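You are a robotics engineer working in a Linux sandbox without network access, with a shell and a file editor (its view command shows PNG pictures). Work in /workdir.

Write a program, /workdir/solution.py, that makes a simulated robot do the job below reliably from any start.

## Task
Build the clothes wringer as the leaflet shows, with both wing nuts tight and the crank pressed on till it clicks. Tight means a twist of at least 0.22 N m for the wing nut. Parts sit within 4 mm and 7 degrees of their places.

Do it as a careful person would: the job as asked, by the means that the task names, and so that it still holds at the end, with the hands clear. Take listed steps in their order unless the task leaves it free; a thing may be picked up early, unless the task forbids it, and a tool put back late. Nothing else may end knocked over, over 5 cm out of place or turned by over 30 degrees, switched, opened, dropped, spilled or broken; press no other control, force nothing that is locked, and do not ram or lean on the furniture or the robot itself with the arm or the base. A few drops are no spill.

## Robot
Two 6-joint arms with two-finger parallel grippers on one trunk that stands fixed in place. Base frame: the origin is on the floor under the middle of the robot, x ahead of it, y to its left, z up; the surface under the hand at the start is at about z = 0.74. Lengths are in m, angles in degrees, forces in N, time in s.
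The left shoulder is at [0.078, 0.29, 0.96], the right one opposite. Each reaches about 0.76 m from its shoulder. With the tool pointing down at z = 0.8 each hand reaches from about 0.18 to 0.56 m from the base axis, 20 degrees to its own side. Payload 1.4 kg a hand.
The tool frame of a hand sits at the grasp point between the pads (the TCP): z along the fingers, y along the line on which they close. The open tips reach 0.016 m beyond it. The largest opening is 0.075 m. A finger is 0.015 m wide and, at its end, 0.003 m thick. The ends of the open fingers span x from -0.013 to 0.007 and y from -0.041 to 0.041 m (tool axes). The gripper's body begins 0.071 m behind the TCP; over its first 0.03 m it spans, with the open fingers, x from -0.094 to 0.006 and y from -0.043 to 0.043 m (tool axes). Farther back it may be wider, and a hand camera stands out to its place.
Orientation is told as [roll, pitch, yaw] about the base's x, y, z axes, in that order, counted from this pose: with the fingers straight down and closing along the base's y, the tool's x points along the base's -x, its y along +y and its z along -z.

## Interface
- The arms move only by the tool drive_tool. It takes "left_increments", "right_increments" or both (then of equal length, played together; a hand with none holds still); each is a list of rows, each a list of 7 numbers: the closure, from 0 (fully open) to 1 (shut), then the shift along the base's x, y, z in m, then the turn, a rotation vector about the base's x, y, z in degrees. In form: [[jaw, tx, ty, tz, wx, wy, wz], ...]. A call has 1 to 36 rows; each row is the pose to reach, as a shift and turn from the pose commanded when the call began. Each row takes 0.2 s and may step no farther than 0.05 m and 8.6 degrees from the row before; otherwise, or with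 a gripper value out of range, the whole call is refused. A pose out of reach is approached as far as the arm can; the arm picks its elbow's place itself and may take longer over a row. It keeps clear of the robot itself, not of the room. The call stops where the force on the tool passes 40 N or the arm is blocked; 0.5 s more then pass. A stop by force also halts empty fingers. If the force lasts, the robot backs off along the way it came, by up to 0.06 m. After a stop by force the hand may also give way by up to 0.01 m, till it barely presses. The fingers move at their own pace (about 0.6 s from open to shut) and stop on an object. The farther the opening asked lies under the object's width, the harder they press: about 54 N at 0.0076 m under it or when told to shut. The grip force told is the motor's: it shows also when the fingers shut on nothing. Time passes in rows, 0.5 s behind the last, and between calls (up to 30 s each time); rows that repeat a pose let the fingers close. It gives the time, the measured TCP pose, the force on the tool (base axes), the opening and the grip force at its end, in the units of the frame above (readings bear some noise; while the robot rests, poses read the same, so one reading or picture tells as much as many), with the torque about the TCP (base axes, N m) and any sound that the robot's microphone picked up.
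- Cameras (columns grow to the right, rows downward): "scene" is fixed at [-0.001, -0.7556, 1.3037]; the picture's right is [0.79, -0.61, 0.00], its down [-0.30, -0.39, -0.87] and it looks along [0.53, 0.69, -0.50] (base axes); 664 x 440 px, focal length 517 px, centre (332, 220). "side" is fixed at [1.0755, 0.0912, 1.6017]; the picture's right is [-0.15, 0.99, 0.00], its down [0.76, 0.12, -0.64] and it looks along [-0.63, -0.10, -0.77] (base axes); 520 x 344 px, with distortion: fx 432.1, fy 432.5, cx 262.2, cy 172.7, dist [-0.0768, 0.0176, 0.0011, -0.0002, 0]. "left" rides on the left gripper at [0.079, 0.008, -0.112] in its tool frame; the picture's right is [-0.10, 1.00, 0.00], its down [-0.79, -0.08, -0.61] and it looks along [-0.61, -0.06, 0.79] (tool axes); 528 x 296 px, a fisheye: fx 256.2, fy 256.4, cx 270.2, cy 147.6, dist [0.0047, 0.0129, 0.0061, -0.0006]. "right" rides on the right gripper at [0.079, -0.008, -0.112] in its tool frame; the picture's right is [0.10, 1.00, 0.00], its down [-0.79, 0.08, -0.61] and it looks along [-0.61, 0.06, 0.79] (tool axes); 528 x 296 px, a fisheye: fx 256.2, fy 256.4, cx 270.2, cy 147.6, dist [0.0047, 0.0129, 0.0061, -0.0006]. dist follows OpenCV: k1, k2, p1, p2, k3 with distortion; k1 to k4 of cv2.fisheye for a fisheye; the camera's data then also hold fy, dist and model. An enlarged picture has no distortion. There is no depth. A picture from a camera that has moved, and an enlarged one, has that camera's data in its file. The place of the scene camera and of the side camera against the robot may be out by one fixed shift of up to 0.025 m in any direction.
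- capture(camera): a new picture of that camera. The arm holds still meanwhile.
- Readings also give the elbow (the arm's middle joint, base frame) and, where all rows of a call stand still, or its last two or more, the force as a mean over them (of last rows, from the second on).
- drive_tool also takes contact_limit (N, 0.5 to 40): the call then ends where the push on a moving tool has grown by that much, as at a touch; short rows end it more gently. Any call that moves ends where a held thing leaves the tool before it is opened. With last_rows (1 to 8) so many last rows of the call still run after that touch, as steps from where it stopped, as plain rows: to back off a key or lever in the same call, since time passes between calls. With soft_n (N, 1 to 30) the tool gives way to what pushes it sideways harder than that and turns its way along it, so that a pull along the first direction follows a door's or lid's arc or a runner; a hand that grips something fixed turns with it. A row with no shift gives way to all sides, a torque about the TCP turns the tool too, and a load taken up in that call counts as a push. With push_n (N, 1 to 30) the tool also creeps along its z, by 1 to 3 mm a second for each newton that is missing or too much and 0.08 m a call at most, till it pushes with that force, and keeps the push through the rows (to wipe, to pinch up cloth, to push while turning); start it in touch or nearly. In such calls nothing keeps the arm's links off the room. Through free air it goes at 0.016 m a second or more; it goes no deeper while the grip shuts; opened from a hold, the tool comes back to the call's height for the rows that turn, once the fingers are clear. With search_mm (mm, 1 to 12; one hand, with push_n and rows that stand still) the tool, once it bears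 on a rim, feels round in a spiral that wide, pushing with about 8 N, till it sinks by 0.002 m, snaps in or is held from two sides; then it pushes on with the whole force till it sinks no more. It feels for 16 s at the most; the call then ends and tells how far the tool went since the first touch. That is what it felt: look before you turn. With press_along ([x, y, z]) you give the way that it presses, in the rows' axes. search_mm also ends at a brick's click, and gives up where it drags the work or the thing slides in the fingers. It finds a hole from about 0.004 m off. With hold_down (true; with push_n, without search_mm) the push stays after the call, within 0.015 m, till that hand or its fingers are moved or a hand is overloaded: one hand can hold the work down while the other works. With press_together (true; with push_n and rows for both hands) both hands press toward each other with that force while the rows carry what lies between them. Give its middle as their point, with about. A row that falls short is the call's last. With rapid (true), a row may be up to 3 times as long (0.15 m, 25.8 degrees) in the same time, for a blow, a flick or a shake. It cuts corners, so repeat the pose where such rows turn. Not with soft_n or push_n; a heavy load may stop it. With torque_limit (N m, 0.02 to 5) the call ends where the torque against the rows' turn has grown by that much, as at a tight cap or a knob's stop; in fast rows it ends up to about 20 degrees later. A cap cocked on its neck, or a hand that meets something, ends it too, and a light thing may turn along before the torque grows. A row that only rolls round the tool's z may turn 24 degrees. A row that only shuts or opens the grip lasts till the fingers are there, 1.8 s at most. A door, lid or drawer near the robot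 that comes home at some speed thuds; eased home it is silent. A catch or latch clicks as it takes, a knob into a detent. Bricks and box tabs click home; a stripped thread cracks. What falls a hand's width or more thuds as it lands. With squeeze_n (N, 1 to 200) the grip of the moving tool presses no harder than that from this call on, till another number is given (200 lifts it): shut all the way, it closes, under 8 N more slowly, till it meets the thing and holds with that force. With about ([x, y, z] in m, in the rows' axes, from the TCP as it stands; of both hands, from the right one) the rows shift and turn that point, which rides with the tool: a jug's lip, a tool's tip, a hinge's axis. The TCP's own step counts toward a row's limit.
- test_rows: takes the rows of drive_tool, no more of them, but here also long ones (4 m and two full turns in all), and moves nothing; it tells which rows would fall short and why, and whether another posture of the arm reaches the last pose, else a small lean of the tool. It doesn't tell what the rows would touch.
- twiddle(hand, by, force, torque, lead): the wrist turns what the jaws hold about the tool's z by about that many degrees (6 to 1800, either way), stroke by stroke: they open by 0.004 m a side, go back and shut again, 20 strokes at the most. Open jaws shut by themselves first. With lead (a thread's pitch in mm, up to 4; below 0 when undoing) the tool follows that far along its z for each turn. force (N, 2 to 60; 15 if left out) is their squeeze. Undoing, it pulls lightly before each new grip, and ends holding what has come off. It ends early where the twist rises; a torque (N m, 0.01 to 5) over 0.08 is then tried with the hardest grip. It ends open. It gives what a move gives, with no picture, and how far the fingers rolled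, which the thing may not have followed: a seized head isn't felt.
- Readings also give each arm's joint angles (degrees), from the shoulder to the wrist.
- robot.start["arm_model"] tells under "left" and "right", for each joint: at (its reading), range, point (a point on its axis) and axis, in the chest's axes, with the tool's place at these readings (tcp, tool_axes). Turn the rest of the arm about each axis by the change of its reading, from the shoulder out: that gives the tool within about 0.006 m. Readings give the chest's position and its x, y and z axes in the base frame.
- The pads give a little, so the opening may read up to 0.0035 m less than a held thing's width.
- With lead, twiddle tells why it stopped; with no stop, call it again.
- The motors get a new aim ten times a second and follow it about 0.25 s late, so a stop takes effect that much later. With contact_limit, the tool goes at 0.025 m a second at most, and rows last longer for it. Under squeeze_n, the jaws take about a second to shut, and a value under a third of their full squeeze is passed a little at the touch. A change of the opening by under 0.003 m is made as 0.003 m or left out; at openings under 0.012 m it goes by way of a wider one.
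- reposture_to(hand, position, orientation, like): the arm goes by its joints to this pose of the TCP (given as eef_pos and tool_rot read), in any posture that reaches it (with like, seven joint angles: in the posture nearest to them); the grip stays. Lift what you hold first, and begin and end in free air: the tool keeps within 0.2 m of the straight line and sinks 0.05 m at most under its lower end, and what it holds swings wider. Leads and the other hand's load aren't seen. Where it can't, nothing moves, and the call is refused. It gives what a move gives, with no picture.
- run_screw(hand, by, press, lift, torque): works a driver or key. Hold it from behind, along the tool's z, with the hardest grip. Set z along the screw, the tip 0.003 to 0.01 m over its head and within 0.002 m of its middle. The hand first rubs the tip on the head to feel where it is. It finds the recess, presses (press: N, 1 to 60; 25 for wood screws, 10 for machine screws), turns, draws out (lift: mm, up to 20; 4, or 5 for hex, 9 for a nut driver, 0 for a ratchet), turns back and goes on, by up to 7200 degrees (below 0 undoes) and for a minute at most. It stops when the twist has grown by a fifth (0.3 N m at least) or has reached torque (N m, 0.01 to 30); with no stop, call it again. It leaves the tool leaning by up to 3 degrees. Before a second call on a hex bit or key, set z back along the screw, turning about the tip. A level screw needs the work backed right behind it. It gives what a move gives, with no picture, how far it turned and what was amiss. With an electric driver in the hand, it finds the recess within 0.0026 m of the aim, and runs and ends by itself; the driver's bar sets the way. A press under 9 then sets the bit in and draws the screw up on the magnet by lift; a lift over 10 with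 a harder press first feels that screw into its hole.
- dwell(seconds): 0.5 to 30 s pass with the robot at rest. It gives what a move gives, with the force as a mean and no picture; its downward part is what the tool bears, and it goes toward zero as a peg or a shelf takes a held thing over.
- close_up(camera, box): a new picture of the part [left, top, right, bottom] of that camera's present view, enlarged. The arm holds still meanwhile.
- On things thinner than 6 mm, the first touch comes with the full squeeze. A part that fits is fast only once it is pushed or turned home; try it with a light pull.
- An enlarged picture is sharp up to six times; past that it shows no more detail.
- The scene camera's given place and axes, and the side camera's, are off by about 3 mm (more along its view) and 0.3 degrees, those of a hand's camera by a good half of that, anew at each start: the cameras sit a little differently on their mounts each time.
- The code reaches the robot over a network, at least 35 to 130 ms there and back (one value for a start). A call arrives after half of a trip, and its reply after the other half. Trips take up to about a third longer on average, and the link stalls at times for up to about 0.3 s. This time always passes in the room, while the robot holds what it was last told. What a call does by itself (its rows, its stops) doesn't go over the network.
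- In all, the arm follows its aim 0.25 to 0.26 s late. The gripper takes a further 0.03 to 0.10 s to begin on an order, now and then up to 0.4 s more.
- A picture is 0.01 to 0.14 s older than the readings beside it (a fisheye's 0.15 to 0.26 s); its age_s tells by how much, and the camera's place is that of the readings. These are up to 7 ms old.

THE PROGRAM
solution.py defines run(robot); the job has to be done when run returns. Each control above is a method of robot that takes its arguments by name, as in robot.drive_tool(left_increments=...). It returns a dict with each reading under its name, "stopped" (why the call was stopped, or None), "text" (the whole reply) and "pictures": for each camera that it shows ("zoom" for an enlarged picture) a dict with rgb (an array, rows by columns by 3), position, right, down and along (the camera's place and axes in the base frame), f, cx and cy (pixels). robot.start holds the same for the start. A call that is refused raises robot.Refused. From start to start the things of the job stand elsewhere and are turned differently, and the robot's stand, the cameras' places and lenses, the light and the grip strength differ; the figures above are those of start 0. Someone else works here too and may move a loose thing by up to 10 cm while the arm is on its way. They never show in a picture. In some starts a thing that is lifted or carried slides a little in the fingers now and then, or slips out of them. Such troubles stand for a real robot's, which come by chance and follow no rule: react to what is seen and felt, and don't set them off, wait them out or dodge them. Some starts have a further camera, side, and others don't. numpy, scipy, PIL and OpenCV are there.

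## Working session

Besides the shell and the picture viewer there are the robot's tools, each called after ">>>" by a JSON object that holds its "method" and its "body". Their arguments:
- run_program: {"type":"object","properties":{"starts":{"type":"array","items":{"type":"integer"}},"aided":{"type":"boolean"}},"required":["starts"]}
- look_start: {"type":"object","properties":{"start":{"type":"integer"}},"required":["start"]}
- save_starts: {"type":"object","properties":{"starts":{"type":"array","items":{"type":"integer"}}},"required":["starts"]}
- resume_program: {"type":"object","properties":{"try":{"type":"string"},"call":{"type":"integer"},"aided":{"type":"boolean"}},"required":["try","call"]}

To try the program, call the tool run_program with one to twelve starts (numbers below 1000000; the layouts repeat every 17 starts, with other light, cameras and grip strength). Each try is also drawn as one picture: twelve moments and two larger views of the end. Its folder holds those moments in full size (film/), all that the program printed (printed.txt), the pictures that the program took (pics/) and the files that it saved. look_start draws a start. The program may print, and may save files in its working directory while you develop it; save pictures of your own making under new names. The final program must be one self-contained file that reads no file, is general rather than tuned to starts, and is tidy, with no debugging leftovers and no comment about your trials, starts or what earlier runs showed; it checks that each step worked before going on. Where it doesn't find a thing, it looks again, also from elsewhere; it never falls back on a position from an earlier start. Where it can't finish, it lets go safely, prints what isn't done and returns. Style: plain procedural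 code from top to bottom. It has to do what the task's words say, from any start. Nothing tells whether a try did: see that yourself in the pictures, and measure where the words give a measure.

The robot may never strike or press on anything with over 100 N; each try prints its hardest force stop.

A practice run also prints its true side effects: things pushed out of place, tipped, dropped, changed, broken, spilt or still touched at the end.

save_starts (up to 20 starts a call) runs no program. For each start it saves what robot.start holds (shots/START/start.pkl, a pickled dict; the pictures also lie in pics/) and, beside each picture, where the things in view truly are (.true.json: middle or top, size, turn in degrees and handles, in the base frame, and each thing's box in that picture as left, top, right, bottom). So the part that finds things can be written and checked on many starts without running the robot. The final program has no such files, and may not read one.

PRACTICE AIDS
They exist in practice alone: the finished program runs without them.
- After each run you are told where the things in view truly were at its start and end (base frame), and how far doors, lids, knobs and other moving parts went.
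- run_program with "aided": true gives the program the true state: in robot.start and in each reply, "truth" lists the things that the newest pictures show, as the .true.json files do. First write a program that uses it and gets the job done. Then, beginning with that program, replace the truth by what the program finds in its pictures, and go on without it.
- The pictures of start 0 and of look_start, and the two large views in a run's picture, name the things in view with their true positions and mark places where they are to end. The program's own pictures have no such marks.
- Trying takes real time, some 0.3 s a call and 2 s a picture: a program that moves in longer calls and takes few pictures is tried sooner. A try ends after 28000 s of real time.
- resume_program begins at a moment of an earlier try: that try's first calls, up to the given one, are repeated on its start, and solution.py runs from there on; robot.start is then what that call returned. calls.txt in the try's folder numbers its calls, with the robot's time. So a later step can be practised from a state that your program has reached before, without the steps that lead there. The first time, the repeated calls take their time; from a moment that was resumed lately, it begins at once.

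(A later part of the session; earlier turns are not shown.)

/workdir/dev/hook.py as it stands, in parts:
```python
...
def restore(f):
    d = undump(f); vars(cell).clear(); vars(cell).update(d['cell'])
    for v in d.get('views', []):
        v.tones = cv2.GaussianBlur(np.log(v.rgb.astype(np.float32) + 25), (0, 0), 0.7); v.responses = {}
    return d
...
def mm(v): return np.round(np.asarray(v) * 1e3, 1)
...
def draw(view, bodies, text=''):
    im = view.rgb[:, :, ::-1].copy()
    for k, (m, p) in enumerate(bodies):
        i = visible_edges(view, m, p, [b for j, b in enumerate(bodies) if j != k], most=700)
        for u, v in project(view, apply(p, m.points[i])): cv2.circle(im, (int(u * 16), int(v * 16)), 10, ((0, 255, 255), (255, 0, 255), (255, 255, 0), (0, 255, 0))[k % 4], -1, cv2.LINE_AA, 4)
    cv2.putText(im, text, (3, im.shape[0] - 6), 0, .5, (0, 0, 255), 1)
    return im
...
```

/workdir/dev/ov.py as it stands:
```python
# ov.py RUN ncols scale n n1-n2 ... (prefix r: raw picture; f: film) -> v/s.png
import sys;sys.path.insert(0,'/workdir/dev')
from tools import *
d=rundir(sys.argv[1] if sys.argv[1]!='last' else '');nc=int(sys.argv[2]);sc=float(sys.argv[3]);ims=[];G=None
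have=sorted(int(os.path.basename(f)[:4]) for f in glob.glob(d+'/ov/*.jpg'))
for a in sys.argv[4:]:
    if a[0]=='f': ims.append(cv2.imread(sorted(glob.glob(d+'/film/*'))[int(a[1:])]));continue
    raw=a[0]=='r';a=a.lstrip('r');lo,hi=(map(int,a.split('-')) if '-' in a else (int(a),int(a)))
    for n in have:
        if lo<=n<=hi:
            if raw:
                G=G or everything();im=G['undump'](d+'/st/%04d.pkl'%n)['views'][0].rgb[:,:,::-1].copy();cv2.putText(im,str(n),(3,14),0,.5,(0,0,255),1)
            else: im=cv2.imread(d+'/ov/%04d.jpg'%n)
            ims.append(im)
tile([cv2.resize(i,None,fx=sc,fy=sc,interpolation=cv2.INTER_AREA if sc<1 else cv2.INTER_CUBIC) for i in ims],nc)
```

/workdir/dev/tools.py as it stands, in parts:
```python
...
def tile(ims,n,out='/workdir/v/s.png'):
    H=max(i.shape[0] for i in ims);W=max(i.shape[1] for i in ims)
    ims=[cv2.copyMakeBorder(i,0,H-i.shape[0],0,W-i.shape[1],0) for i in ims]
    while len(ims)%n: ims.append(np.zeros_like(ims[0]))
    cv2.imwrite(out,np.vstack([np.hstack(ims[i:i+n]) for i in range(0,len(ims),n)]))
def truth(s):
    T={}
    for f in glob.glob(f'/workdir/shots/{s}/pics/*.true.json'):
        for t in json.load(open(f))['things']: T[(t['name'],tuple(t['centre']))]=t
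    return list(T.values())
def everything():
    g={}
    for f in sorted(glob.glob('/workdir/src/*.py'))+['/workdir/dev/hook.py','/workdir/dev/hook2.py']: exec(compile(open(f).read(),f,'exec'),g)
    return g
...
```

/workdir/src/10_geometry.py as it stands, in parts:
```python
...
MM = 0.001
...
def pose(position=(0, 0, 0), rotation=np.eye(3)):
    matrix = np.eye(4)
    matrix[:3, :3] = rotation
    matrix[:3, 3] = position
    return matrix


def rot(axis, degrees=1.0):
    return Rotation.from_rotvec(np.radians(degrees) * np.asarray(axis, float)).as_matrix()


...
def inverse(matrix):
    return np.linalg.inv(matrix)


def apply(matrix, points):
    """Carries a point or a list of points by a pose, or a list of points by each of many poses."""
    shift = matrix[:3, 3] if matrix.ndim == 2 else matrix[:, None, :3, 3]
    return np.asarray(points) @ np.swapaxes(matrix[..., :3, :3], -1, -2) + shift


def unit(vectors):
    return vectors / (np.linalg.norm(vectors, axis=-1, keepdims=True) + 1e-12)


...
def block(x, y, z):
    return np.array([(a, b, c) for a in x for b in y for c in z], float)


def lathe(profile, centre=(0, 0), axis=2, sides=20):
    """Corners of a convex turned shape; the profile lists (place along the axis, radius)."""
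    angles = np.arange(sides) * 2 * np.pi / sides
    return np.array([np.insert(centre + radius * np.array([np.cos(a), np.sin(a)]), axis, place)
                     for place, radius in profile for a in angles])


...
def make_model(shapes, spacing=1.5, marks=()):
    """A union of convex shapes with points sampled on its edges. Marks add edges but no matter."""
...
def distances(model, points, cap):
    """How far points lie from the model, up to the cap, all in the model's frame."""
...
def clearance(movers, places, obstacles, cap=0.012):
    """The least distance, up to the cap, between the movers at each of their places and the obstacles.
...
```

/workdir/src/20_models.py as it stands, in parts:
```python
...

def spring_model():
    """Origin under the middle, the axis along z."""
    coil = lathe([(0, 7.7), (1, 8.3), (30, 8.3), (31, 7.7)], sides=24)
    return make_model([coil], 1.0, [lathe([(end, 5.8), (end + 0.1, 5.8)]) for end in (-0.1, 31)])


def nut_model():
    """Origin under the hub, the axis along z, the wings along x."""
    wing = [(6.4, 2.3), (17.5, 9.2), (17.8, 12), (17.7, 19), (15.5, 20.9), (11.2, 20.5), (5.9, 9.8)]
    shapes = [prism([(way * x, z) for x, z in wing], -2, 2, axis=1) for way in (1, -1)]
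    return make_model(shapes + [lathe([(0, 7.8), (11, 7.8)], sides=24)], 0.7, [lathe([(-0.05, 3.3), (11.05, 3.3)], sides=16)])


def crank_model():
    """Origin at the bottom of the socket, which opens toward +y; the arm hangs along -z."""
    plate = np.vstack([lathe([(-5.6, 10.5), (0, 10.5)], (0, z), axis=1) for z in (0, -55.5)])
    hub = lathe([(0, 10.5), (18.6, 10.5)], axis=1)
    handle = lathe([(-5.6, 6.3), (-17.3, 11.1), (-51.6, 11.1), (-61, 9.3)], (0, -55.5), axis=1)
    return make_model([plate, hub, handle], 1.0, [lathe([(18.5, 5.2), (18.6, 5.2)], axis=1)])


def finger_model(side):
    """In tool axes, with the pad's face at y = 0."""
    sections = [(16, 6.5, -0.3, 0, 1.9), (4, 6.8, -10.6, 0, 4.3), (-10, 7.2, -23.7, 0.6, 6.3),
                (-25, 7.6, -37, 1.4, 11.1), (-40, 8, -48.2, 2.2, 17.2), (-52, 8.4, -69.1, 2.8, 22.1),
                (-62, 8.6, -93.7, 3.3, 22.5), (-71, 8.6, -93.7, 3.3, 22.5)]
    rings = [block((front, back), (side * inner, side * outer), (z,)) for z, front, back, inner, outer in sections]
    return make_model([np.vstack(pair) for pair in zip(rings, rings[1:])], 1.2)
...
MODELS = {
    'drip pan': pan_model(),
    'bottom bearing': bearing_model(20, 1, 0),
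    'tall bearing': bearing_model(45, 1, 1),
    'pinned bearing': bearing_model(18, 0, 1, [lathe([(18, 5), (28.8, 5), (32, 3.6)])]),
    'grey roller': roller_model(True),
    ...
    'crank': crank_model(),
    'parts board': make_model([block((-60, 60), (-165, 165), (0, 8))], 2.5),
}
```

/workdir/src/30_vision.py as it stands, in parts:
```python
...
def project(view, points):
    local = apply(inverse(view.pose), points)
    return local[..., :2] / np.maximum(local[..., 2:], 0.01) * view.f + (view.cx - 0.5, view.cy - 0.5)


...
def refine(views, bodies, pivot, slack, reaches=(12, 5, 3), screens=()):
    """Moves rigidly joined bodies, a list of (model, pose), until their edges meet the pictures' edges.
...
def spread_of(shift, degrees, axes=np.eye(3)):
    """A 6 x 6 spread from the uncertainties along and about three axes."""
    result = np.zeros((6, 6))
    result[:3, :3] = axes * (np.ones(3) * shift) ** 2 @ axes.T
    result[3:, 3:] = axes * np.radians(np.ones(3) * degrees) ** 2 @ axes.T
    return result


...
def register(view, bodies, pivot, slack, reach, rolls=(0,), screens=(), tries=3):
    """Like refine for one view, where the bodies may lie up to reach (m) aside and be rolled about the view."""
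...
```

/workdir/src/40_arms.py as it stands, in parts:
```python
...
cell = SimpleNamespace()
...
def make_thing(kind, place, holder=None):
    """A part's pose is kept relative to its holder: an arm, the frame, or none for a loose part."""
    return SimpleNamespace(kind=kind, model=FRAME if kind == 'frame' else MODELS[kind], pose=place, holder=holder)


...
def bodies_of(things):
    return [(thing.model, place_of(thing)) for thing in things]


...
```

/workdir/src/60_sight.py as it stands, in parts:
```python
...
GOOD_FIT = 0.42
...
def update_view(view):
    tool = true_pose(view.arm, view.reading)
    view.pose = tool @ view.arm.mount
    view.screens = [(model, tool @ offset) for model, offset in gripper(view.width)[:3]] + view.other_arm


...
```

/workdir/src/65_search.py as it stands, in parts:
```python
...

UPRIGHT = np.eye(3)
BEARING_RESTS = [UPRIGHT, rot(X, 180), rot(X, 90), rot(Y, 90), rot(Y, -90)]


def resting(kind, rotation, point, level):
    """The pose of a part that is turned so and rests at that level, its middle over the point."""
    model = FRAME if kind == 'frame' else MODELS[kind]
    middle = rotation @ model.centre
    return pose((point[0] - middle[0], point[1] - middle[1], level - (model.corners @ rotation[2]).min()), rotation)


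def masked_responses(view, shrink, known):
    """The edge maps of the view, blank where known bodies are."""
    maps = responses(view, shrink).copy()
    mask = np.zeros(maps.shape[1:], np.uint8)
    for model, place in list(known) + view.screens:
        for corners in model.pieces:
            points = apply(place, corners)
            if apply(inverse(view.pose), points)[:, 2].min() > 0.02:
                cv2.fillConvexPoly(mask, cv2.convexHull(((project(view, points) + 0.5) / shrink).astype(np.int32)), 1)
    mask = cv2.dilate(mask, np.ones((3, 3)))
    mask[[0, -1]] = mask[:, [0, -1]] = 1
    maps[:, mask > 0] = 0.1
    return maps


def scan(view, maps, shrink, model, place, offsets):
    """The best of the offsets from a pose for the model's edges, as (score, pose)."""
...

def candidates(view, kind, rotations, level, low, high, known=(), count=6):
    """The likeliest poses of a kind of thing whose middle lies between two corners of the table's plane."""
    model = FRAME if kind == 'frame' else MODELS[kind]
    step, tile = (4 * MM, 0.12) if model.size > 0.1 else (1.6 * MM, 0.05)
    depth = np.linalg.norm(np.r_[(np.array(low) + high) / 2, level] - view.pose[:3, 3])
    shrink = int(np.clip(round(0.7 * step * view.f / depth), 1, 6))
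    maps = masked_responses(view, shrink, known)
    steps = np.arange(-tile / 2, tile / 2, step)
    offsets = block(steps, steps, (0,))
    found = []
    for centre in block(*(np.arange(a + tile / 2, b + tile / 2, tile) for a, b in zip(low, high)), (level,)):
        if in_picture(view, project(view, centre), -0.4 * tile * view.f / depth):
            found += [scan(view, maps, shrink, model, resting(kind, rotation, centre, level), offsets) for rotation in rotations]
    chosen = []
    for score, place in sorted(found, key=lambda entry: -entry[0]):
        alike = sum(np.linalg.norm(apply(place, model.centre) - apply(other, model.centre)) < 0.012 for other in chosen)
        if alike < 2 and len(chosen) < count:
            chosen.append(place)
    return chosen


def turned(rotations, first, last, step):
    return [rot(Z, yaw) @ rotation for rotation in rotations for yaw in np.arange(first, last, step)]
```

View /workdir/v/s.png

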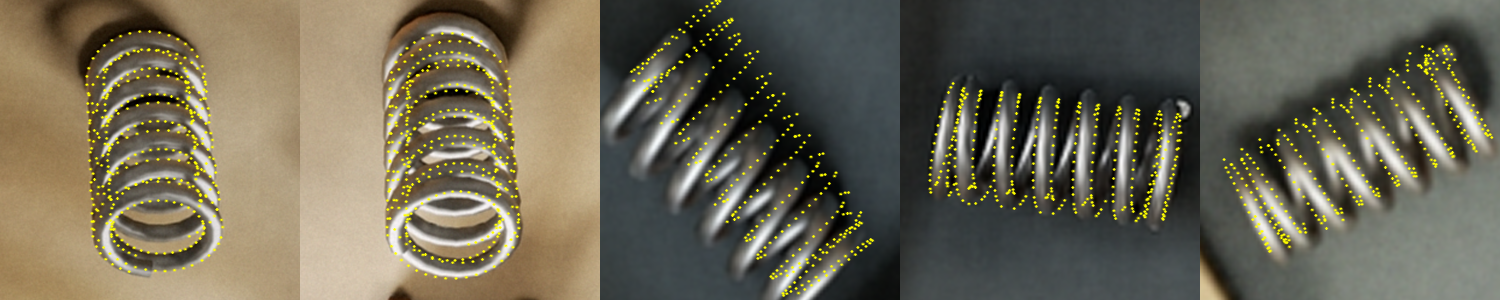

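```bash
cd /workdir && python3 - <<'E'
import re
s=open('src/20_models.py').read()
a=s.index('def spring_model');b=s.index('def nut_model')
s=s[:a]+'''def spring_model():
    """Origin under the middle, the axis along z. Its edges are those of the wire; a core hides the far side."""
    def normal(turns, around):
        angle = 2 * np.pi * turns
        return np.column_stack([np.cos(angle) * np.cos(around), np.sin(angle) * np.cos(around), np.sin(around)])

    def surface(turns, around):
        height = np.interp(turns, (0, 0.72, 6.28, 7), (1.1, 1.2, 29.4, 29.5))
        return MM * (7.1 * normal(turns, 0 * around) + np.outer(height, Z) + 1.2 * normal(turns, around))

    rows = []
    for arounds, along, across, length in ((np.arange(12) / 2, 0, 0.25, 1.2), (np.arange(-2, 3) / 2, 1 / 72, 0, 1.2)):
        turns, around = (grid.ravel() for grid in np.meshgrid(np.arange(0, 7, 1 / 36), arounds * np.pi / 3))
        step = along, across * np.pi / 3
        points = surface(turns, around)
        rows.append(np.column_stack([points, unit(surface(turns + step[1] / 100, around + step[0]) - points),
                                     normal(turns - step[0], around - step[1]), normal(turns + step[0], around + step[1]),
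                                     np.full(len(points), length * MM)]))
    rows = np.vstack(rows)
    model = make_model([lathe([(0, 8.3), (30.6, 8.3)])], 1.0)
    model.points, model.tangents, model.first, model.second = np.split(rows[:, :12], 4, axis=1)
    model.lengths, model.sharp = rows[:, 12], np.zeros(len(rows), bool)
    model.solids = make_model([lathe([(2.5, 5.6), (28, 5.6)])]).solids
    return model


'''+s[b:]
open('src/20_models.py','w').write(s)
s=open('src/65_search.py').read()
s=s.replace('''UPRIGHT = np.eye(3)
BEARING_RESTS = [UPRIGHT, rot(X, 180), rot(X, 90), rot(Y, 90), rot(Y, -90)]
''','''UPRIGHT = np.eye(3)
BOARD = 8 * MM
COUNTS = {'parts board': 1, 'drip pan': 1, 'grey roller': 1, 'cream roller': 1, 'bridge': 1, 'feed board': 2, 'crank': 1,
          'bottom bearing': 2, 'tall bearing': 2, 'pinned bearing': 2, 'spring': 2, 'wing nut': 2}


def turned(rotations, first, last, step):
    return [rot(Z, yaw) @ rotation for rotation in rotations for yaw in np.arange(first, last, step)]


def ways_to_lie(kind, toppled=False):
    """The rotations in which a kind of part may be found."""
    if kind == 'spring':
        return turned([UPRIGHT], 0, 360, 90) + turned([rot(X, 90) @ rot(Z, spin) for spin in (0, 120, 240)], 0, 360, 15)
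    if kind == 'wing nut':
        return turned([UPRIGHT] + toppled * [rot(X, 180)], 0, 180, 12) + turned([rot(X, 90), rot(X, 112)], 0, 360, 12)
    if kind == 'crank':
        return turned([rot(Y, -90)] + toppled * [rot(Y, 90)], 0, 360, 10)
    if 'bearing' in kind:
        standing = turned([UPRIGHT], 0, 180, 12)
        leaning = [rot(Y, lean) @ rotation for lean in (20, -20) for rotation in standing]
        return standing + leaning + toppled * turned([rot(X, 180), rot(X, 90), rot(Y, 90)], 0, 360, 12)
    if kind == 'parts board':
        return turned([UPRIGHT], -3 - 9 * toppled, 4 + 9 * toppled, 3)
    return turned([UPRIGHT], 0, 360, 4) if toppled else turned([UPRIGHT], 82, 99, 4)
''')
s=s[:s.index('def turned(rotations, first, last, step):',s.index('def candidates'))]
s+='''def on_level(view, pixel, level):
    """The point at that height which a pixel shows."""
    ray = view.pose[:3, :3] @ ((pixel[0] - view.cx) / view.f, (pixel[1] - view.cy) / view.f, 1)
    return view.pose[:3, 3] + ray * (level - view.pose[2, 3]) / min(ray[2], -0.05)


def busy_spots(view, known, level):
    """The points at a level around which edges gather that no known body explains, the busiest first."""
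    scale = view.f / np.linalg.norm(on_level(view, np.array(view.rgb.shape[1::-1]) / 2, level) - view.pose[:3, 3]) / 2
    maps = np.array([cv2.GaussianBlur(layer, (0, 0), 7 * MM * scale) for layer in masked_responses(view, 2, known)])
    busy = np.sort(maps, axis=0)[2:6].mean(0)
    rows, columns = np.nonzero((busy > 0.125) & (busy >= cv2.dilate(busy, np.ones((int(0.02 * scale) | 1,) * 2))))
    return [on_level(view, (2 * columns[k], 2 * rows[k]), level) for k in np.argsort(-busy[rows, columns])[:12]]


def weigh(views, kind, place, known):
    """Fits a supposed part to the views, one after the other, and sums up the evidence for it."""
    model = MODELS[kind]
    spread = spread_of(5 * MM, (6, 6, 8) if model.size < 0.1 else (0.5, 0.5, 2))
    find = SimpleNamespace(kind=kind, evidence=0.0, score=0.0, sightings=0)
    for view in views:
        slack, pivot = spread + spread_of(1.5 * MM, 0.5), apply(place, model.centre)
        if view is views[0]:
            fit = refine([view], [(model, place)], pivot, slack, (8, 6, 4, 3), known)
        else:
            fit = register(view, [(model, place)], pivot, slack, 6 * MM, screens=known, tries=2)
        if fit.count > 12:
            find.evidence += fit.count * (fit.score - 0.4)
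            if fit.score > GOOD_FIT:
                place, spread = fit.motion @ place, inverse(inverse(slack) + fit.information)
                find.score, find.sightings = max(find.score, fit.score), find.sightings + 1
        if not find.sightings:
            break
    find.place, find.middle = place, apply(place, model.centre)
    return find


def lacking(kind):
    return COUNTS[kind] - sum(thing.kind == kind for thing in cell.things)


def accept(finds):
    """Takes the best finds for true, as far as such parts are lacking and have room."""
    for find in sorted(finds, key=lambda find: -find.evidence):
        model = MODELS[find.kind]
        others = bodies_of(thing for thing in cell.things if thing.kind != 'parts board')
        if (lacking(find.kind) and find.evidence > 4 and find.score > 0.5
                and clearance([(model, np.eye(4))], find.place[None], others)[0] > -2.5 * MM):
            cell.things.append(make_thing(find.kind, find.place))


def find_large_parts(views, kinds, low, high, toppled=False):
    known, finds = bodies_of(thing for thing in cell.things if thing.kind != 'parts board'), []
    for view in views:
        for kind in filter(lacking, kinds):
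            level = cell.table + BOARD * (kind != 'parts board')
            finds += [weigh([view] + [other for other in views if other is not view], kind, place, known)
                      for place in candidates(view, kind, ways_to_lie(kind, toppled), level, low, high, known)]
    accept(finds)


def find_small_parts(views, kinds, toppled=False):
    known, finds = bodies_of(thing for thing in cell.things if thing.kind != 'parts board'), []
    steps = np.arange(-15, 16, 1.5) * MM
    for view in views:
        maps = masked_responses(view, 3, known)
        for spot in busy_spots(view, known, cell.table + 0.02):
            if any(find.score > 0.62 and find.sightings > 1 and np.linalg.norm(find.middle - spot) < 0.02 for find in finds):
                continue
            for kind in filter(lacking, kinds):
                scans = [scan(view, maps, 3, MODELS[kind], resting(kind, rotation, spot, cell.table + 0.006), block(steps, steps, (0,)))
                         for rotation in ways_to_lie(kind, toppled)]
                finds += [weigh([view] + [other for other in views if other is not view], kind, place, known)
                          for score, place in sorted(scans, key=lambda entry: -entry[0])[:3] if score > 0.3]
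    accept(finds)
    return finds
'''
open('src/65_search.py','w').write(s)
E
cat > dev/t7.py <<'E'
import sys;sys.path.insert(0,'/workdir/dev')
from tools import *
g=everything();globals().update(g);ims=[]
SM=['bottom bearing','tall bearing','pinned bearing','spring','wing nut']
for s in sys.argv[1:]:
    d=restore(f'runs/010_start{s}/survey.pkl');V=d['views'];t=time.time()
    for v in V: update_view(v)
    f=cell.frame.pose[:2,3]
    find_large_parts([V[k] for k in (1,4,2,5)],['parts board'],f+(-.22,-.06),f+(-.1,.06))
    L=['drip pan','grey roller','cream roller','bridge','feed board','crank']
    find_large_parts([V[0]],L[1:3]+L[4:5],f+(-.16,.15),f+(.06,.5));find_large_parts([V[3]],L[:1]+L[3:],f+(-.24,-.5),f+(.06,-.15));t1=time.time()
    F=find_small_parts([V[k] for k in (1,4,2,5)],SM);print(s,'time',round(t1-t,1),round(time.time()-t1,1),len(F),'lacking',[k for k in COUNTS if lacking(k)])
    T=truth(s);TF=np.array([t for t in T if 'frame' in t['name']][0]['centre'])*(1,1,0)+.74*Z
    for th in cell.things[1:]:
        c=apply(inverse(cell.frame.pose)@th.pose,th.model.centre);tt=min(T,key=lambda t:np.linalg.norm(np.array(t['centre'])-TF-c));e=mm(c-(np.array(tt['centre'])-TF))
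        fi=[x for x in F if x.place is th.pose];ok=th.kind in tt['name'] and np.abs(e).max()<4
        if not ok or (fi and fi[0].evidence<12): print('  ',th.kind,mm(c),tt['name'],e,*(f'ev{x.evidence:.0f} s{x.score:.2f} n{x.sightings}' for x in fi))
    print('   rejected',[(x.kind,round(x.evidence),mm(apply(inverse(cell.frame.pose),x.middle))) for x in sorted(F,key=lambda x:-x.evidence) if all(np.linalg.norm(x.middle-apply(t.pose,t.model.centre))>.02 for t in cell.things)][:2])
    for k in (0,1,2,5,4,3):
        im=draw(V[k],bodies_of(cell.things[1:]))
        for p in busy_spots(V[k],bodies_of(cell.things[:1]),cell.table+.02) if k%3 else (): cv2.circle(im,tuple(project(V[k],p).astype(int)),5,(0,0,255),-1)
        ims.append(cv2.resize(im,None,fx=.62,fy=.62,interpolation=cv2.INTER_AREA))
tile(ims,6)
E
python3 dev/t7.py 6 8 9
```

```text
6 time 5.4 29.4 275 lacking []
   parts board [-167.7    3.8    1.5] bottom bearing [-21.7 -15.2 -16.5]
   cream roller [-56.2 218.9  31.5] grey roller [5.8 2.9 1.5]
   grey roller [-42.7 219.   31.8] grey roller [19.3  3.   1.8]
   crank [-178.2 -235.7   19.2] tall bearing [-46.2 -89.7 -10.8]
   tall bearing [-134.2  150.4   27.3] tall bearing [-2.2  4.4 -2.7] ev57 s0.70 n2
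   spring [-246.1    7.    19.7] coil spring [-2.1  2.   4.7] ev51 s0.54 n3
   tall bearing [-132.6 -150.    25.9] tall bearing [-0.6 -4.  -4.1] ev47 s0.62 n2
   wing nut [-204.2 -109.5   17. ] bottom bearing [-12.2 -47.5  -1. ] ev46 s0.72 n3
   rejected [('bottom bearing', 101, array([-195.5,  -61.2,   17.2])), ('bottom bearing', 100, array([-195.5,  -61.2,   17.3]))]
8 time 6.8 26.5 244 lacking []
   parts board [-166.     8.2   -3.6] bottom bearing [-34.  -21.8 -21.6]
   feed board [-60.7 380.1  15.7] feed board [-0.7  5.1 -5.3]
   feed board [-39.6 301.    8. ] cream roller [ 20.4   5.  -22. ]
   grey roller [-41.3 219.5  30.3] grey roller [20.7  3.5  0.3]
   cream roller [-55.8 219.5  31. ] grey roller [6.2 3.5 1. ]
   crank [-174.4 -240.9   18.1] tall bearing [-42.4 -94.9 -11.9]
   wing nut [-204.2 -110.7   17.3] coil spring [ 12.8 -54.7  -5.7] ev40 s0.74 n3
   rejected [('bottom bearing', 103, array([-134.1,   30.2,   16.2])), ('bottom bearing', 102, array([-133.9,   30.4,   15.8]))]
9 time 5.0 31.2 270 lacking []
   parts board [-165.1   -7.6   -2.5] bottom bearing [ 58.9 -12.6 -20.5]
   grey roller [-37.  216.2  27.7] grey roller [25.   0.2 -2.3]
   drip pan [  -4.8 -240.2   20.7] drip pan [-4.8 -3.2  1.7]
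   bridge [ -86.7 -339.3   18. ] red bridge [ 0.3 -2.3 -4. ]
   crank [-177.4 -236.8   18.1] tall bearing [-45.4 -90.8 -11.9]
   wing nut [-219.5 -122.5   16. ] coil spring [ -9.5 -48.5  -7. ] ev17 s0.64 n2
   rejected [('pinned bearing', 76, array([-107.1,  -87.9,   21.5])), ('pinned bearing', 76, array([-107.1,  -87.9,   21.5]))]
```

View /workdir/v/s.png

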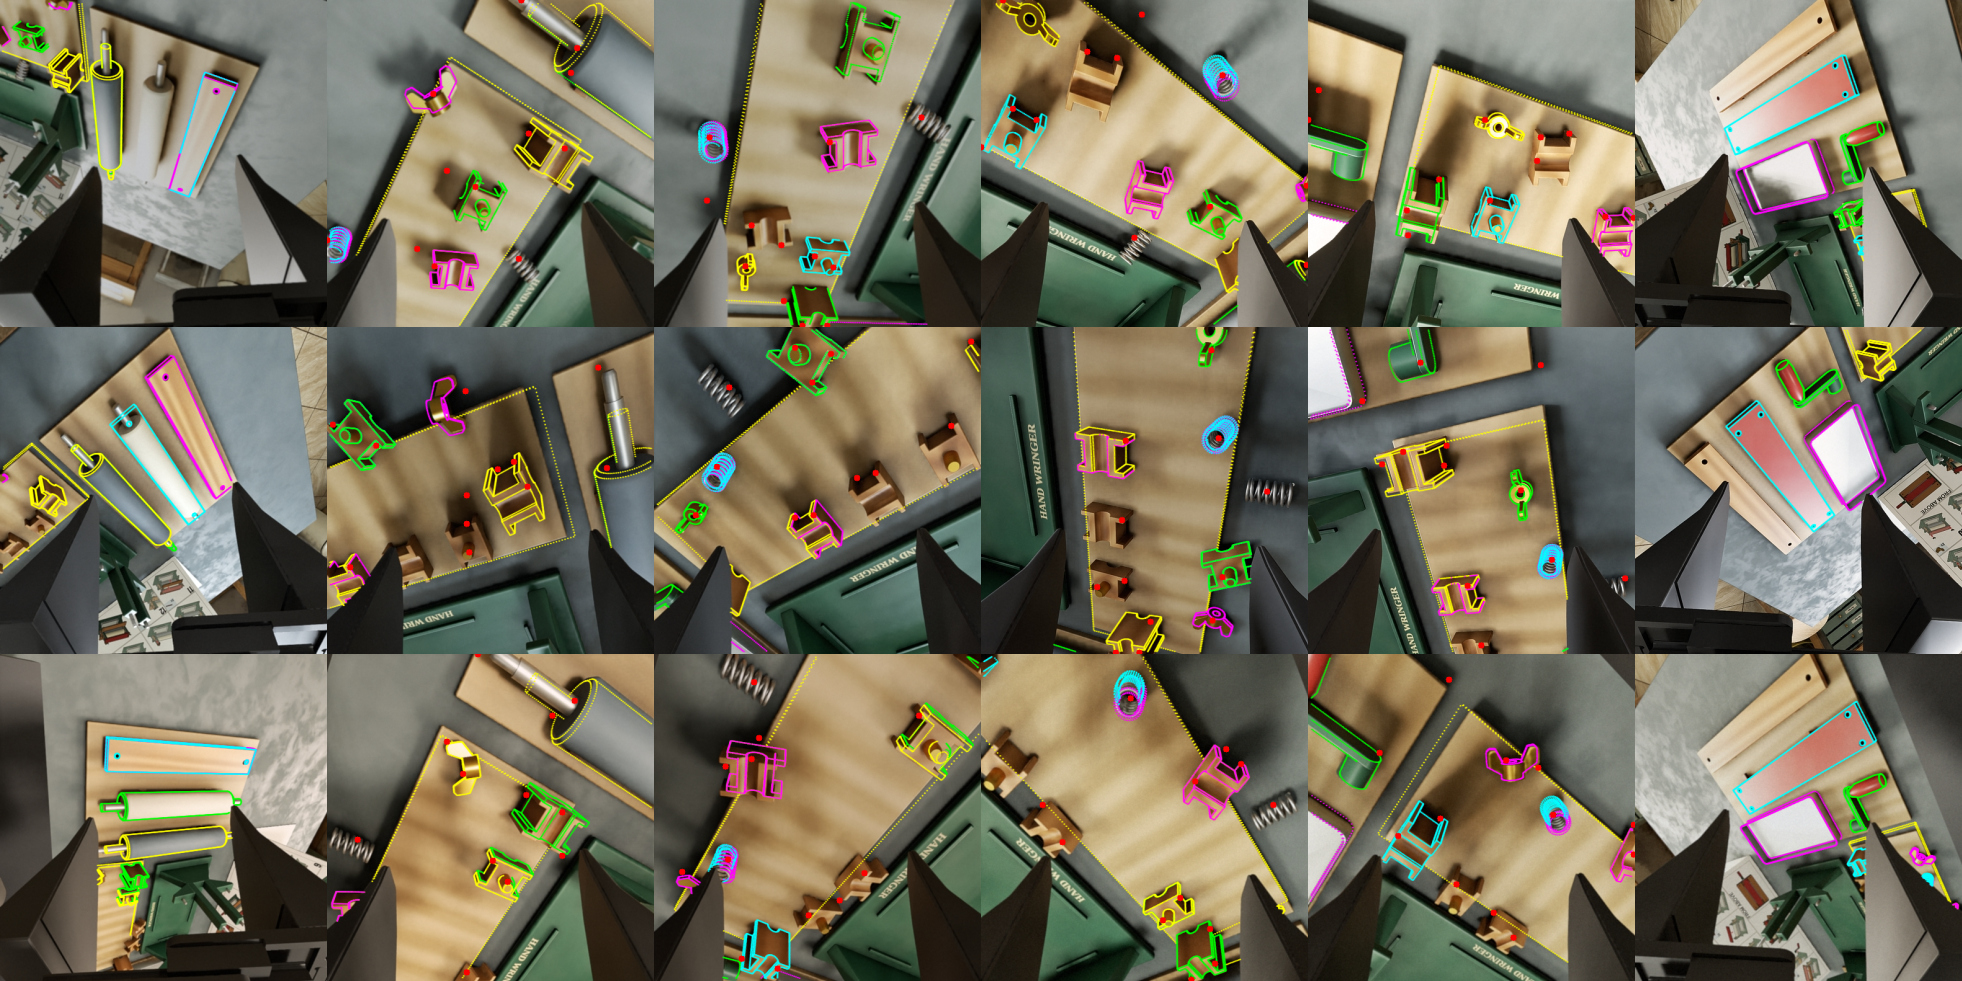

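```bash
cd /workdir && python3 - <<'E'
s=open('src/65_search.py').read()
a=s.index('def accept');b=s.index('def find_large_parts')
s=s[:a]+'''def overlap(first, second):
    """Whether one of two bodies has matter deep within the other's bounds."""
    for (model, place), (other, other_place) in ((first, second), (second, first)):
        cores = apply(inverse(other_place) @ place, 0.7 * model.outline + 0.3 * model.centre)
        if (distances(other, cores, 0.0) < -1.5 * MM).mean() > 0.02 or np.linalg.norm(cores.mean(0) - other.centre) < 0.012:
            return True
    return False


def accept(finds):
    """Takes the best find at each place for true, as far as such parts are lacking."""
    taken = parts_known()
    for find in sorted(finds, key=lambda find: -find.evidence):
        body = MODELS[find.kind], find.place
        if find.evidence > 6 and find.score > 0.5 and not any(overlap(body, other) for other in taken):
            taken.append(body)
            if lacking(find.kind):
                cell.things.append(make_thing(find.kind, find.place))


def parts_known():
    return bodies_of(thing for thing in cell.things if thing.kind != 'parts board')


'''+s[b:]
s=s.replace("bodies_of(thing for thing in cell.things if thing.kind != 'parts board'), []","parts_known(), []")
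s=s.replace("else turned([UPRIGHT], 82, 99, 4)","else turned([UPRIGHT, rot(Z, 180)][:1 + (kind == 'grey roller')], 82, 99, 4)")
s=s.replace("    for view in views:\n        for kind in filter(lacking, kinds):\n            level","    for view in views[:seen]:\n        for kind in filter(lacking, kinds):\n            level").replace("def find_large_parts(views, kinds, low, high, toppled=False)","def find_large_parts(views, seen, kinds, low, high, toppled=False)")
open('src/65_search.py','w').write(s)
s=open('dev/t7.py').read()
s=s.replace("['parts board'],f","2,['parts board'],f").replace("find_large_parts([V[0]],","find_large_parts(V[:2],1,").replace("find_large_parts([V[3]],","find_large_parts(V[3:5],1,")
s=s.replace("ok=th.kind in tt['name'] and np.abs(e).max()<4","ok=th.kind in tt['name'] and np.abs(e).max()<6 or th.kind in('crank','parts board') or (th.kind=='wing nut' and c[1]<0)")
open('dev/t7.py','w').write(s)
E
cat > dev/cal_board.py <<'E'
from dims import *
g=everything()
for s in (6,8,9,7,2,15):
    d=g['restore'](f'runs/010_start{s}/survey.pkl');V=d['views'];F=g['cell'].frame.pose;out=[]
    for k in (1,4):
        v=V[k];g['update_view'](v);best=[]
        for y in np.arange(150,200,4):
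            m=make_model([block((-226,-106),(-y,y),(0,8))],2.5);keep=np.abs(m.tangents[:,0])>.9
            for a in('points','tangents','first','second','lengths','sharp'): setattr(m,a,getattr(m,a)[keep&(m.points[:,2]>.007)] if a!='points' else m.points)
            m.points=m.points[keep&(m.points[:,2]>.007)]
            f=refine([v],[(m,F)],F[:3,3],spread_of((1e-5,.002,1e-5),.01),(6,3));best.append((round(f.score,2),round(y*(1 if k==1 else -1)+mm_ if (mm_:=(f.motion@F)[1,3]*1e3-F[1,3]*1e3) else 0,1)))
        out.append(max(best))
    print(s,out)
E
python3 dev/cal_board.py
```

```text
6 [(np.float64(0.94), np.float64(186.6)), (np.float64(0.93), np.float64(-166.2))]
8 [(np.float64(0.94), np.float64(166.0)), (np.float64(0.95), np.float64(-167.0))]
9 [(np.float64(0.77), np.float64(184.9)), (np.float64(0.95), np.float64(-165.8))]
7 [(np.float64(0.91), np.float64(165.4)), (np.float64(0.94), np.float64(-166.4))]
2 [(np.float64(0.95), np.float64(165.5)), (np.float64(0.95), np.float64(-166.6))]
15 [(np.float64(0.94), np.float64(187.2)), (np.float64(0.96), np.float64(-167.3))]
```

```bash
cd /workdir && sed -i "s/block((-60, 60), (-165, 165), (0, 8))/block((-60, 60), (-166, 166), (0, 8))/" src/20_models.py && python3 - <<'E'
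s=open('src/65_search.py').read()
s=s.replace("spread = spread_of(5 * MM, (6, 6, 8) if model.size < 0.1 else (0.5, 0.5, 2))","spread = spread_of(5 * MM, (6, 6, 8)) if model.size < 0.1 else spread_of((8 * MM, 8 * MM, 2 * MM), (0.5, 0.5, 2))")
s=s.replace("register(view, [(model, place)], pivot, slack, 6 * MM, screens=known, tries=2)","register(view, [(model, place)], pivot, slack, 6 * MM + model.size / 40, screens=known, tries=2)")
open('src/65_search.py','w').write(s)
E
(python3 dev/t7.py 7 2 15 > /tmp/a.txt; cp v/s.png v/a.png) & sleep 3; python3 dev/t7.py 6 8 9; wait; cat /tmp/a.txt
```

```text
6 time 5.2 30.3 278 lacking ['spring']
   feed board [-44.3 439.1  12.1] feed board [15.7 64.1 -8.9]
   rejected [('wing nut', 16, array([-218.9,  -60.2,    6.2])), ('wing nut', 7, array([-100.2,   70. ,   12.7]))]
8 time 5.6 28.1 245 lacking ['grey roller', 'cream roller']
   feed board [-91.9 209.9  16.4] grey roller [-29.9  -6.1 -13.6]
   feed board [-60.1 380.9  13.2] feed board [-0.1  5.9 -7.8]
   rejected [('bottom bearing', 10, array([-144.3, -161.3,   22. ])), ('bottom bearing', 8, array([-219.7, -202.5,   15.9]))]
9 time 5.8 33.0 277 lacking []
   feed board [-57.7 370.8  14.8] feed board [ 2.3 -4.2 -6.2]
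   feed board [ -58.4 -432.7   13.2] feed board [ 1.6 -4.7 -7.8]
   spring [-252.    52.3   14.7] coil spring [-2.  -2.7  6.7] ev55 s0.57 n3
   rejected [('tall bearing', 14, array([-183.3,  197.3,   33.8])), ('bottom bearing', 12, array([-121. , -170.9,   20.8]))]
7 time 6.0 30.9 262 lacking []
   feed board [-59.5 383.8  13.1] feed board [ 0.5  8.8 -7.9]
   rejected [('tall bearing', 14, array([-156.6,  148. ,   27.5])), ('tall bearing', 13, array([-207.8,  165. ,   31.1]))]
2 time 6.2 26.9 238 lacking ['grey roller']
   feed board [-90.5 209.   18.8] grey roller [-28.5  -7.  -11.2]
   feed board [ -58.5 -434.5   13.3] feed board [ 1.5 -6.5 -7.7]
   rejected [('wing nut', 2, array([-236. , -109.3,   10.8])), ('spring', 1, array([-251.6,   41.3,   21.2]))]
15 time 5.6 26.1 224 lacking ['grey roller', 'cream roller']
   feed board [-104.3  208.8   18.5] grey roller [-42.3  -7.2 -11.5]
   feed board [-67.6 388.8  15.6] feed board [-7.6 13.8 -5.4]
   drip pan [  -2.6 -245.1   18.4] drip pan [-2.6 -8.1 -0.6]
   spring [-258.3   64.7   12.2] coil spring [-6.3 -1.3  4.2] ev32 s0.58 n3
   rejected [('bottom bearing', 9, array([-120.3, -170. ,   18.6])), ('wing nut', 6, array([-229.4, -195.7,   11.7]))]
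```

View /workdir/v/s.png

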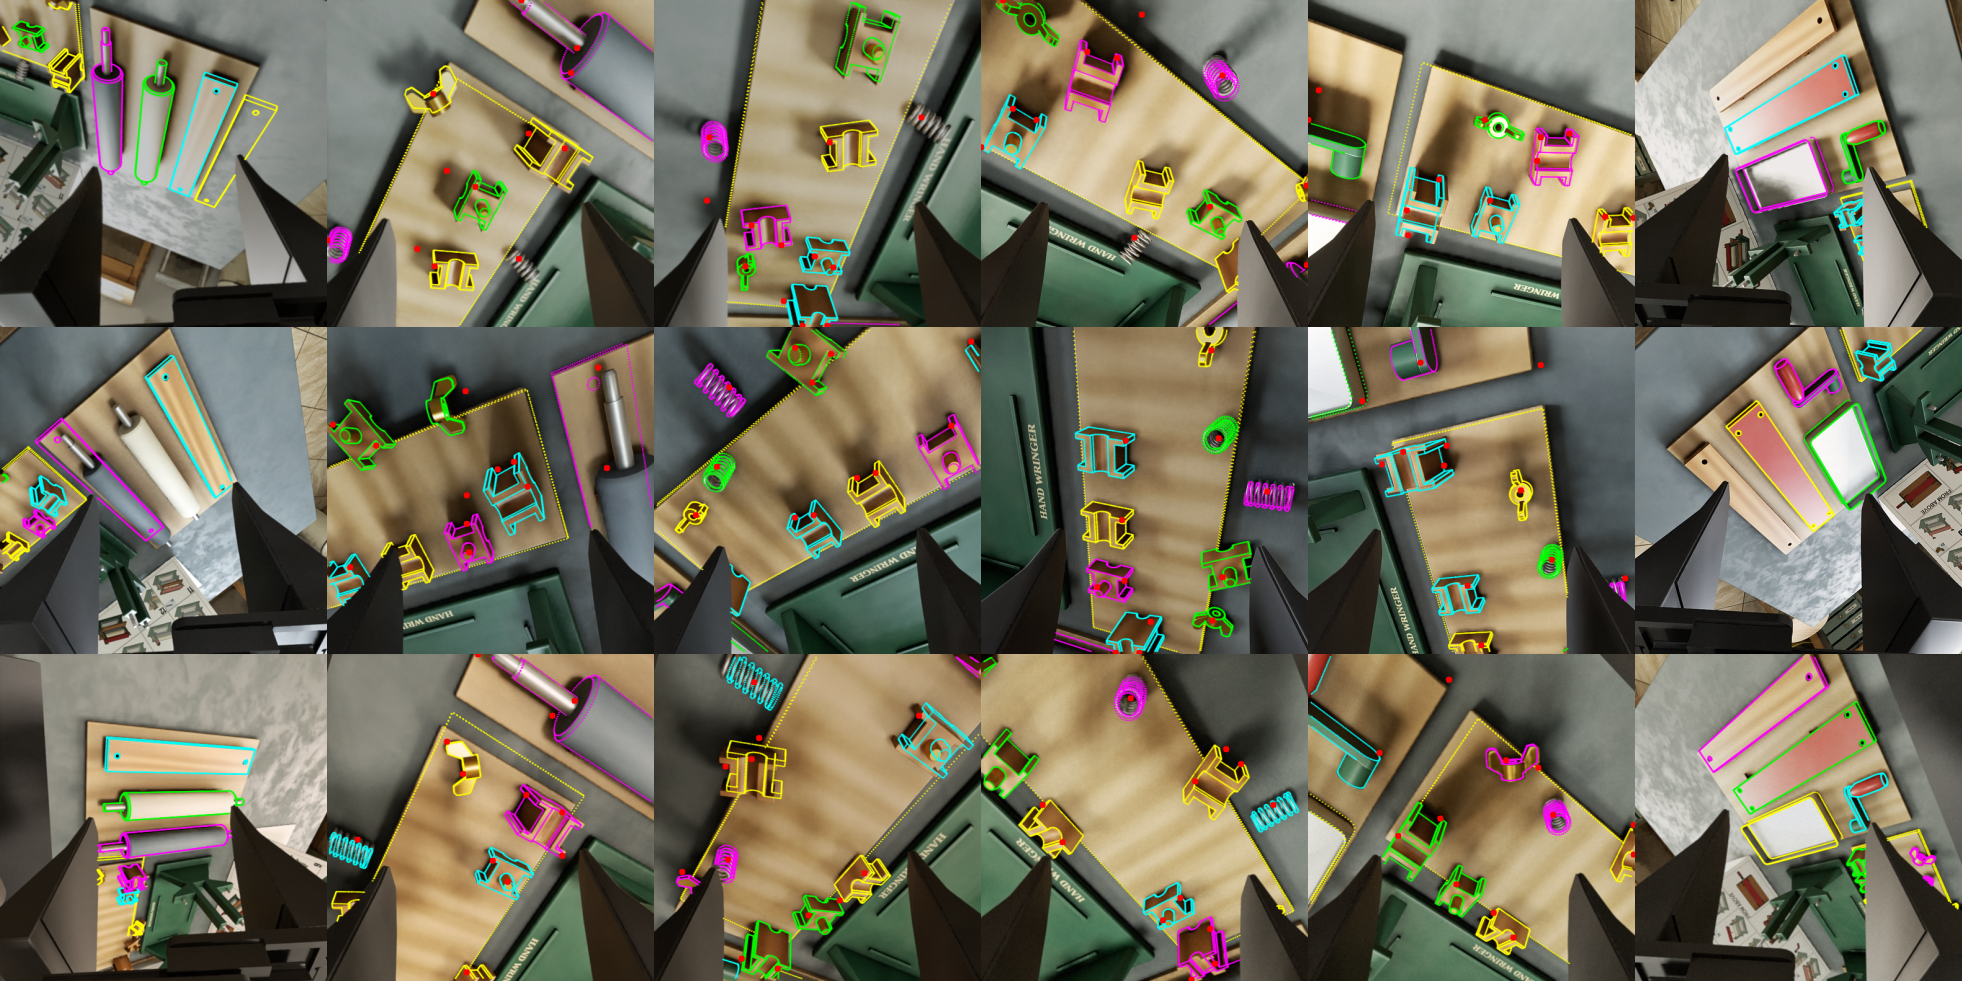

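```bash
cd /workdir && for s in 6 7 8 9 15 2; do head -5 runs/010_start$s/out.txt | cut -c1-75; echo; done; python3 dev/ov.py 010_start9 3 0.9 7 10 22
```

```text
[7 11s]  fit l frame 0.70 n175 [ -3.4 -19.5  11.6] [-2.2 -0.1  1.1]
[9 14s]  fit l frame 0.72 n190 [-0.3 -3.2  4. ] [-0.8  0.   0.4]
[14 21s]  fit r frame 0.76 n186 [0.3 1.6 1.5] [ 0.6  1.3 -1. ]
[16 25s]  fit r frame 0.74 n197 [ 4.  -2.8  1.5] [-0.3 -0.   0.3]
[17 29s] frame [507.3 -84.2 740. ] [-0.    0.    0.79]

[7 10s]  fit l frame 0.76 n213 [ -2.6 -42.9   6.3] [-1.2 -0.1 -1.3]
[9 12s]  fit l frame 0.74 n163 [4.2 2.5 0.4] [-0.  -0.1  0. ]
[14 20s]  fit r frame 0.75 n216 [-7.3  3.8 11.8] [ 1.4 -2.7  2.3]
[16 23s]  fit r frame 0.74 n183 [-2.1  1.3  2.4] [ 0.2  0.2 -1. ]
[17 27s] frame [606.  -41.  739.5] [ 0.   -0.   -0.14]

[7 10s]  fit l frame 0.74 n185 [-9.8 -1.1  9.1] [-3.   1.7  3.8]
[9 14s]  fit l frame 0.72 n196 [ 0.8 -6.8  3.7] [-1.6 -0.7  0.5]
[14 22s]  fit r frame 0.74 n176 [9.8 5.5 5.3] [-0.4 -2.5 -0.1]
[16 25s]  fit r frame 0.77 n208 [2.4 2.1 7.9] [ 0.8 -0.6 -0.4]
[17 30s] frame [554.7 110.2 739.8] [ 0.    0.   -0.49]

[7 10s]  fit l frame 0.44 n182 [ -4.  -17.8  -5.6] [-0.6  0.2 -0.6]
[10 16s]  fit l frame 0.72 n206 [ 11.4 -29.7  29.5] [-0.9 -3.1  0.2]
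[16 25s]  fit r frame 0.71 n178 [16.6 -0.9 11.4] [ 0.9 -4.7  3.8]
[18 29s]  fit r frame 0.71 n206 [ -4.2 -10.9  -0.7] [-1.2  0.2  0.7]
[19 33s] frame [447.5 -30.2 739.8] [-0.01 -0.    0.65]

[7 10s]  fit l frame 0.51 n225 [-8.  10.7 -3.2] [ 1.5 -0.1 -0.2]
[9 14s]  fit l frame 0.75 n185 [-0.3  8.9 -3.2] [ 0.   0.8 -1.3]
[14 21s]  fit r frame 0.51 n207 [-28.5  18.8  -5.7] [1.1 2.2 0.8]
[16 24s]  fit r frame 0.71 n201 [ 1.7 -4.3  8.2] [-0.6  0.5  0.1]
[17 27s] frame [520.  -97.3 740.1] [ 0.    0.   -0.69]

[7 9s]  fit l frame 0.75 n202 [-0.2 31.4 -1.4] [-0.2  0.5  1.1]
[9 12s]  fit l frame 0.71 n198 [1.2 0.7 5.8] [ 0. -1.  0.]
[14 21s]  fit r frame 0.63 n159 [ 2.5 24.9 23.8] [ 3.6  0.3 -1.1]
[16 23s]  fit r frame 0.70 n182 [-1.   6.8 -2.4] [ 1.1 -0.7  0.4]
[17 28s] frame [606.2  49.8 740.3] [-0.   -0.   -0.34]
```

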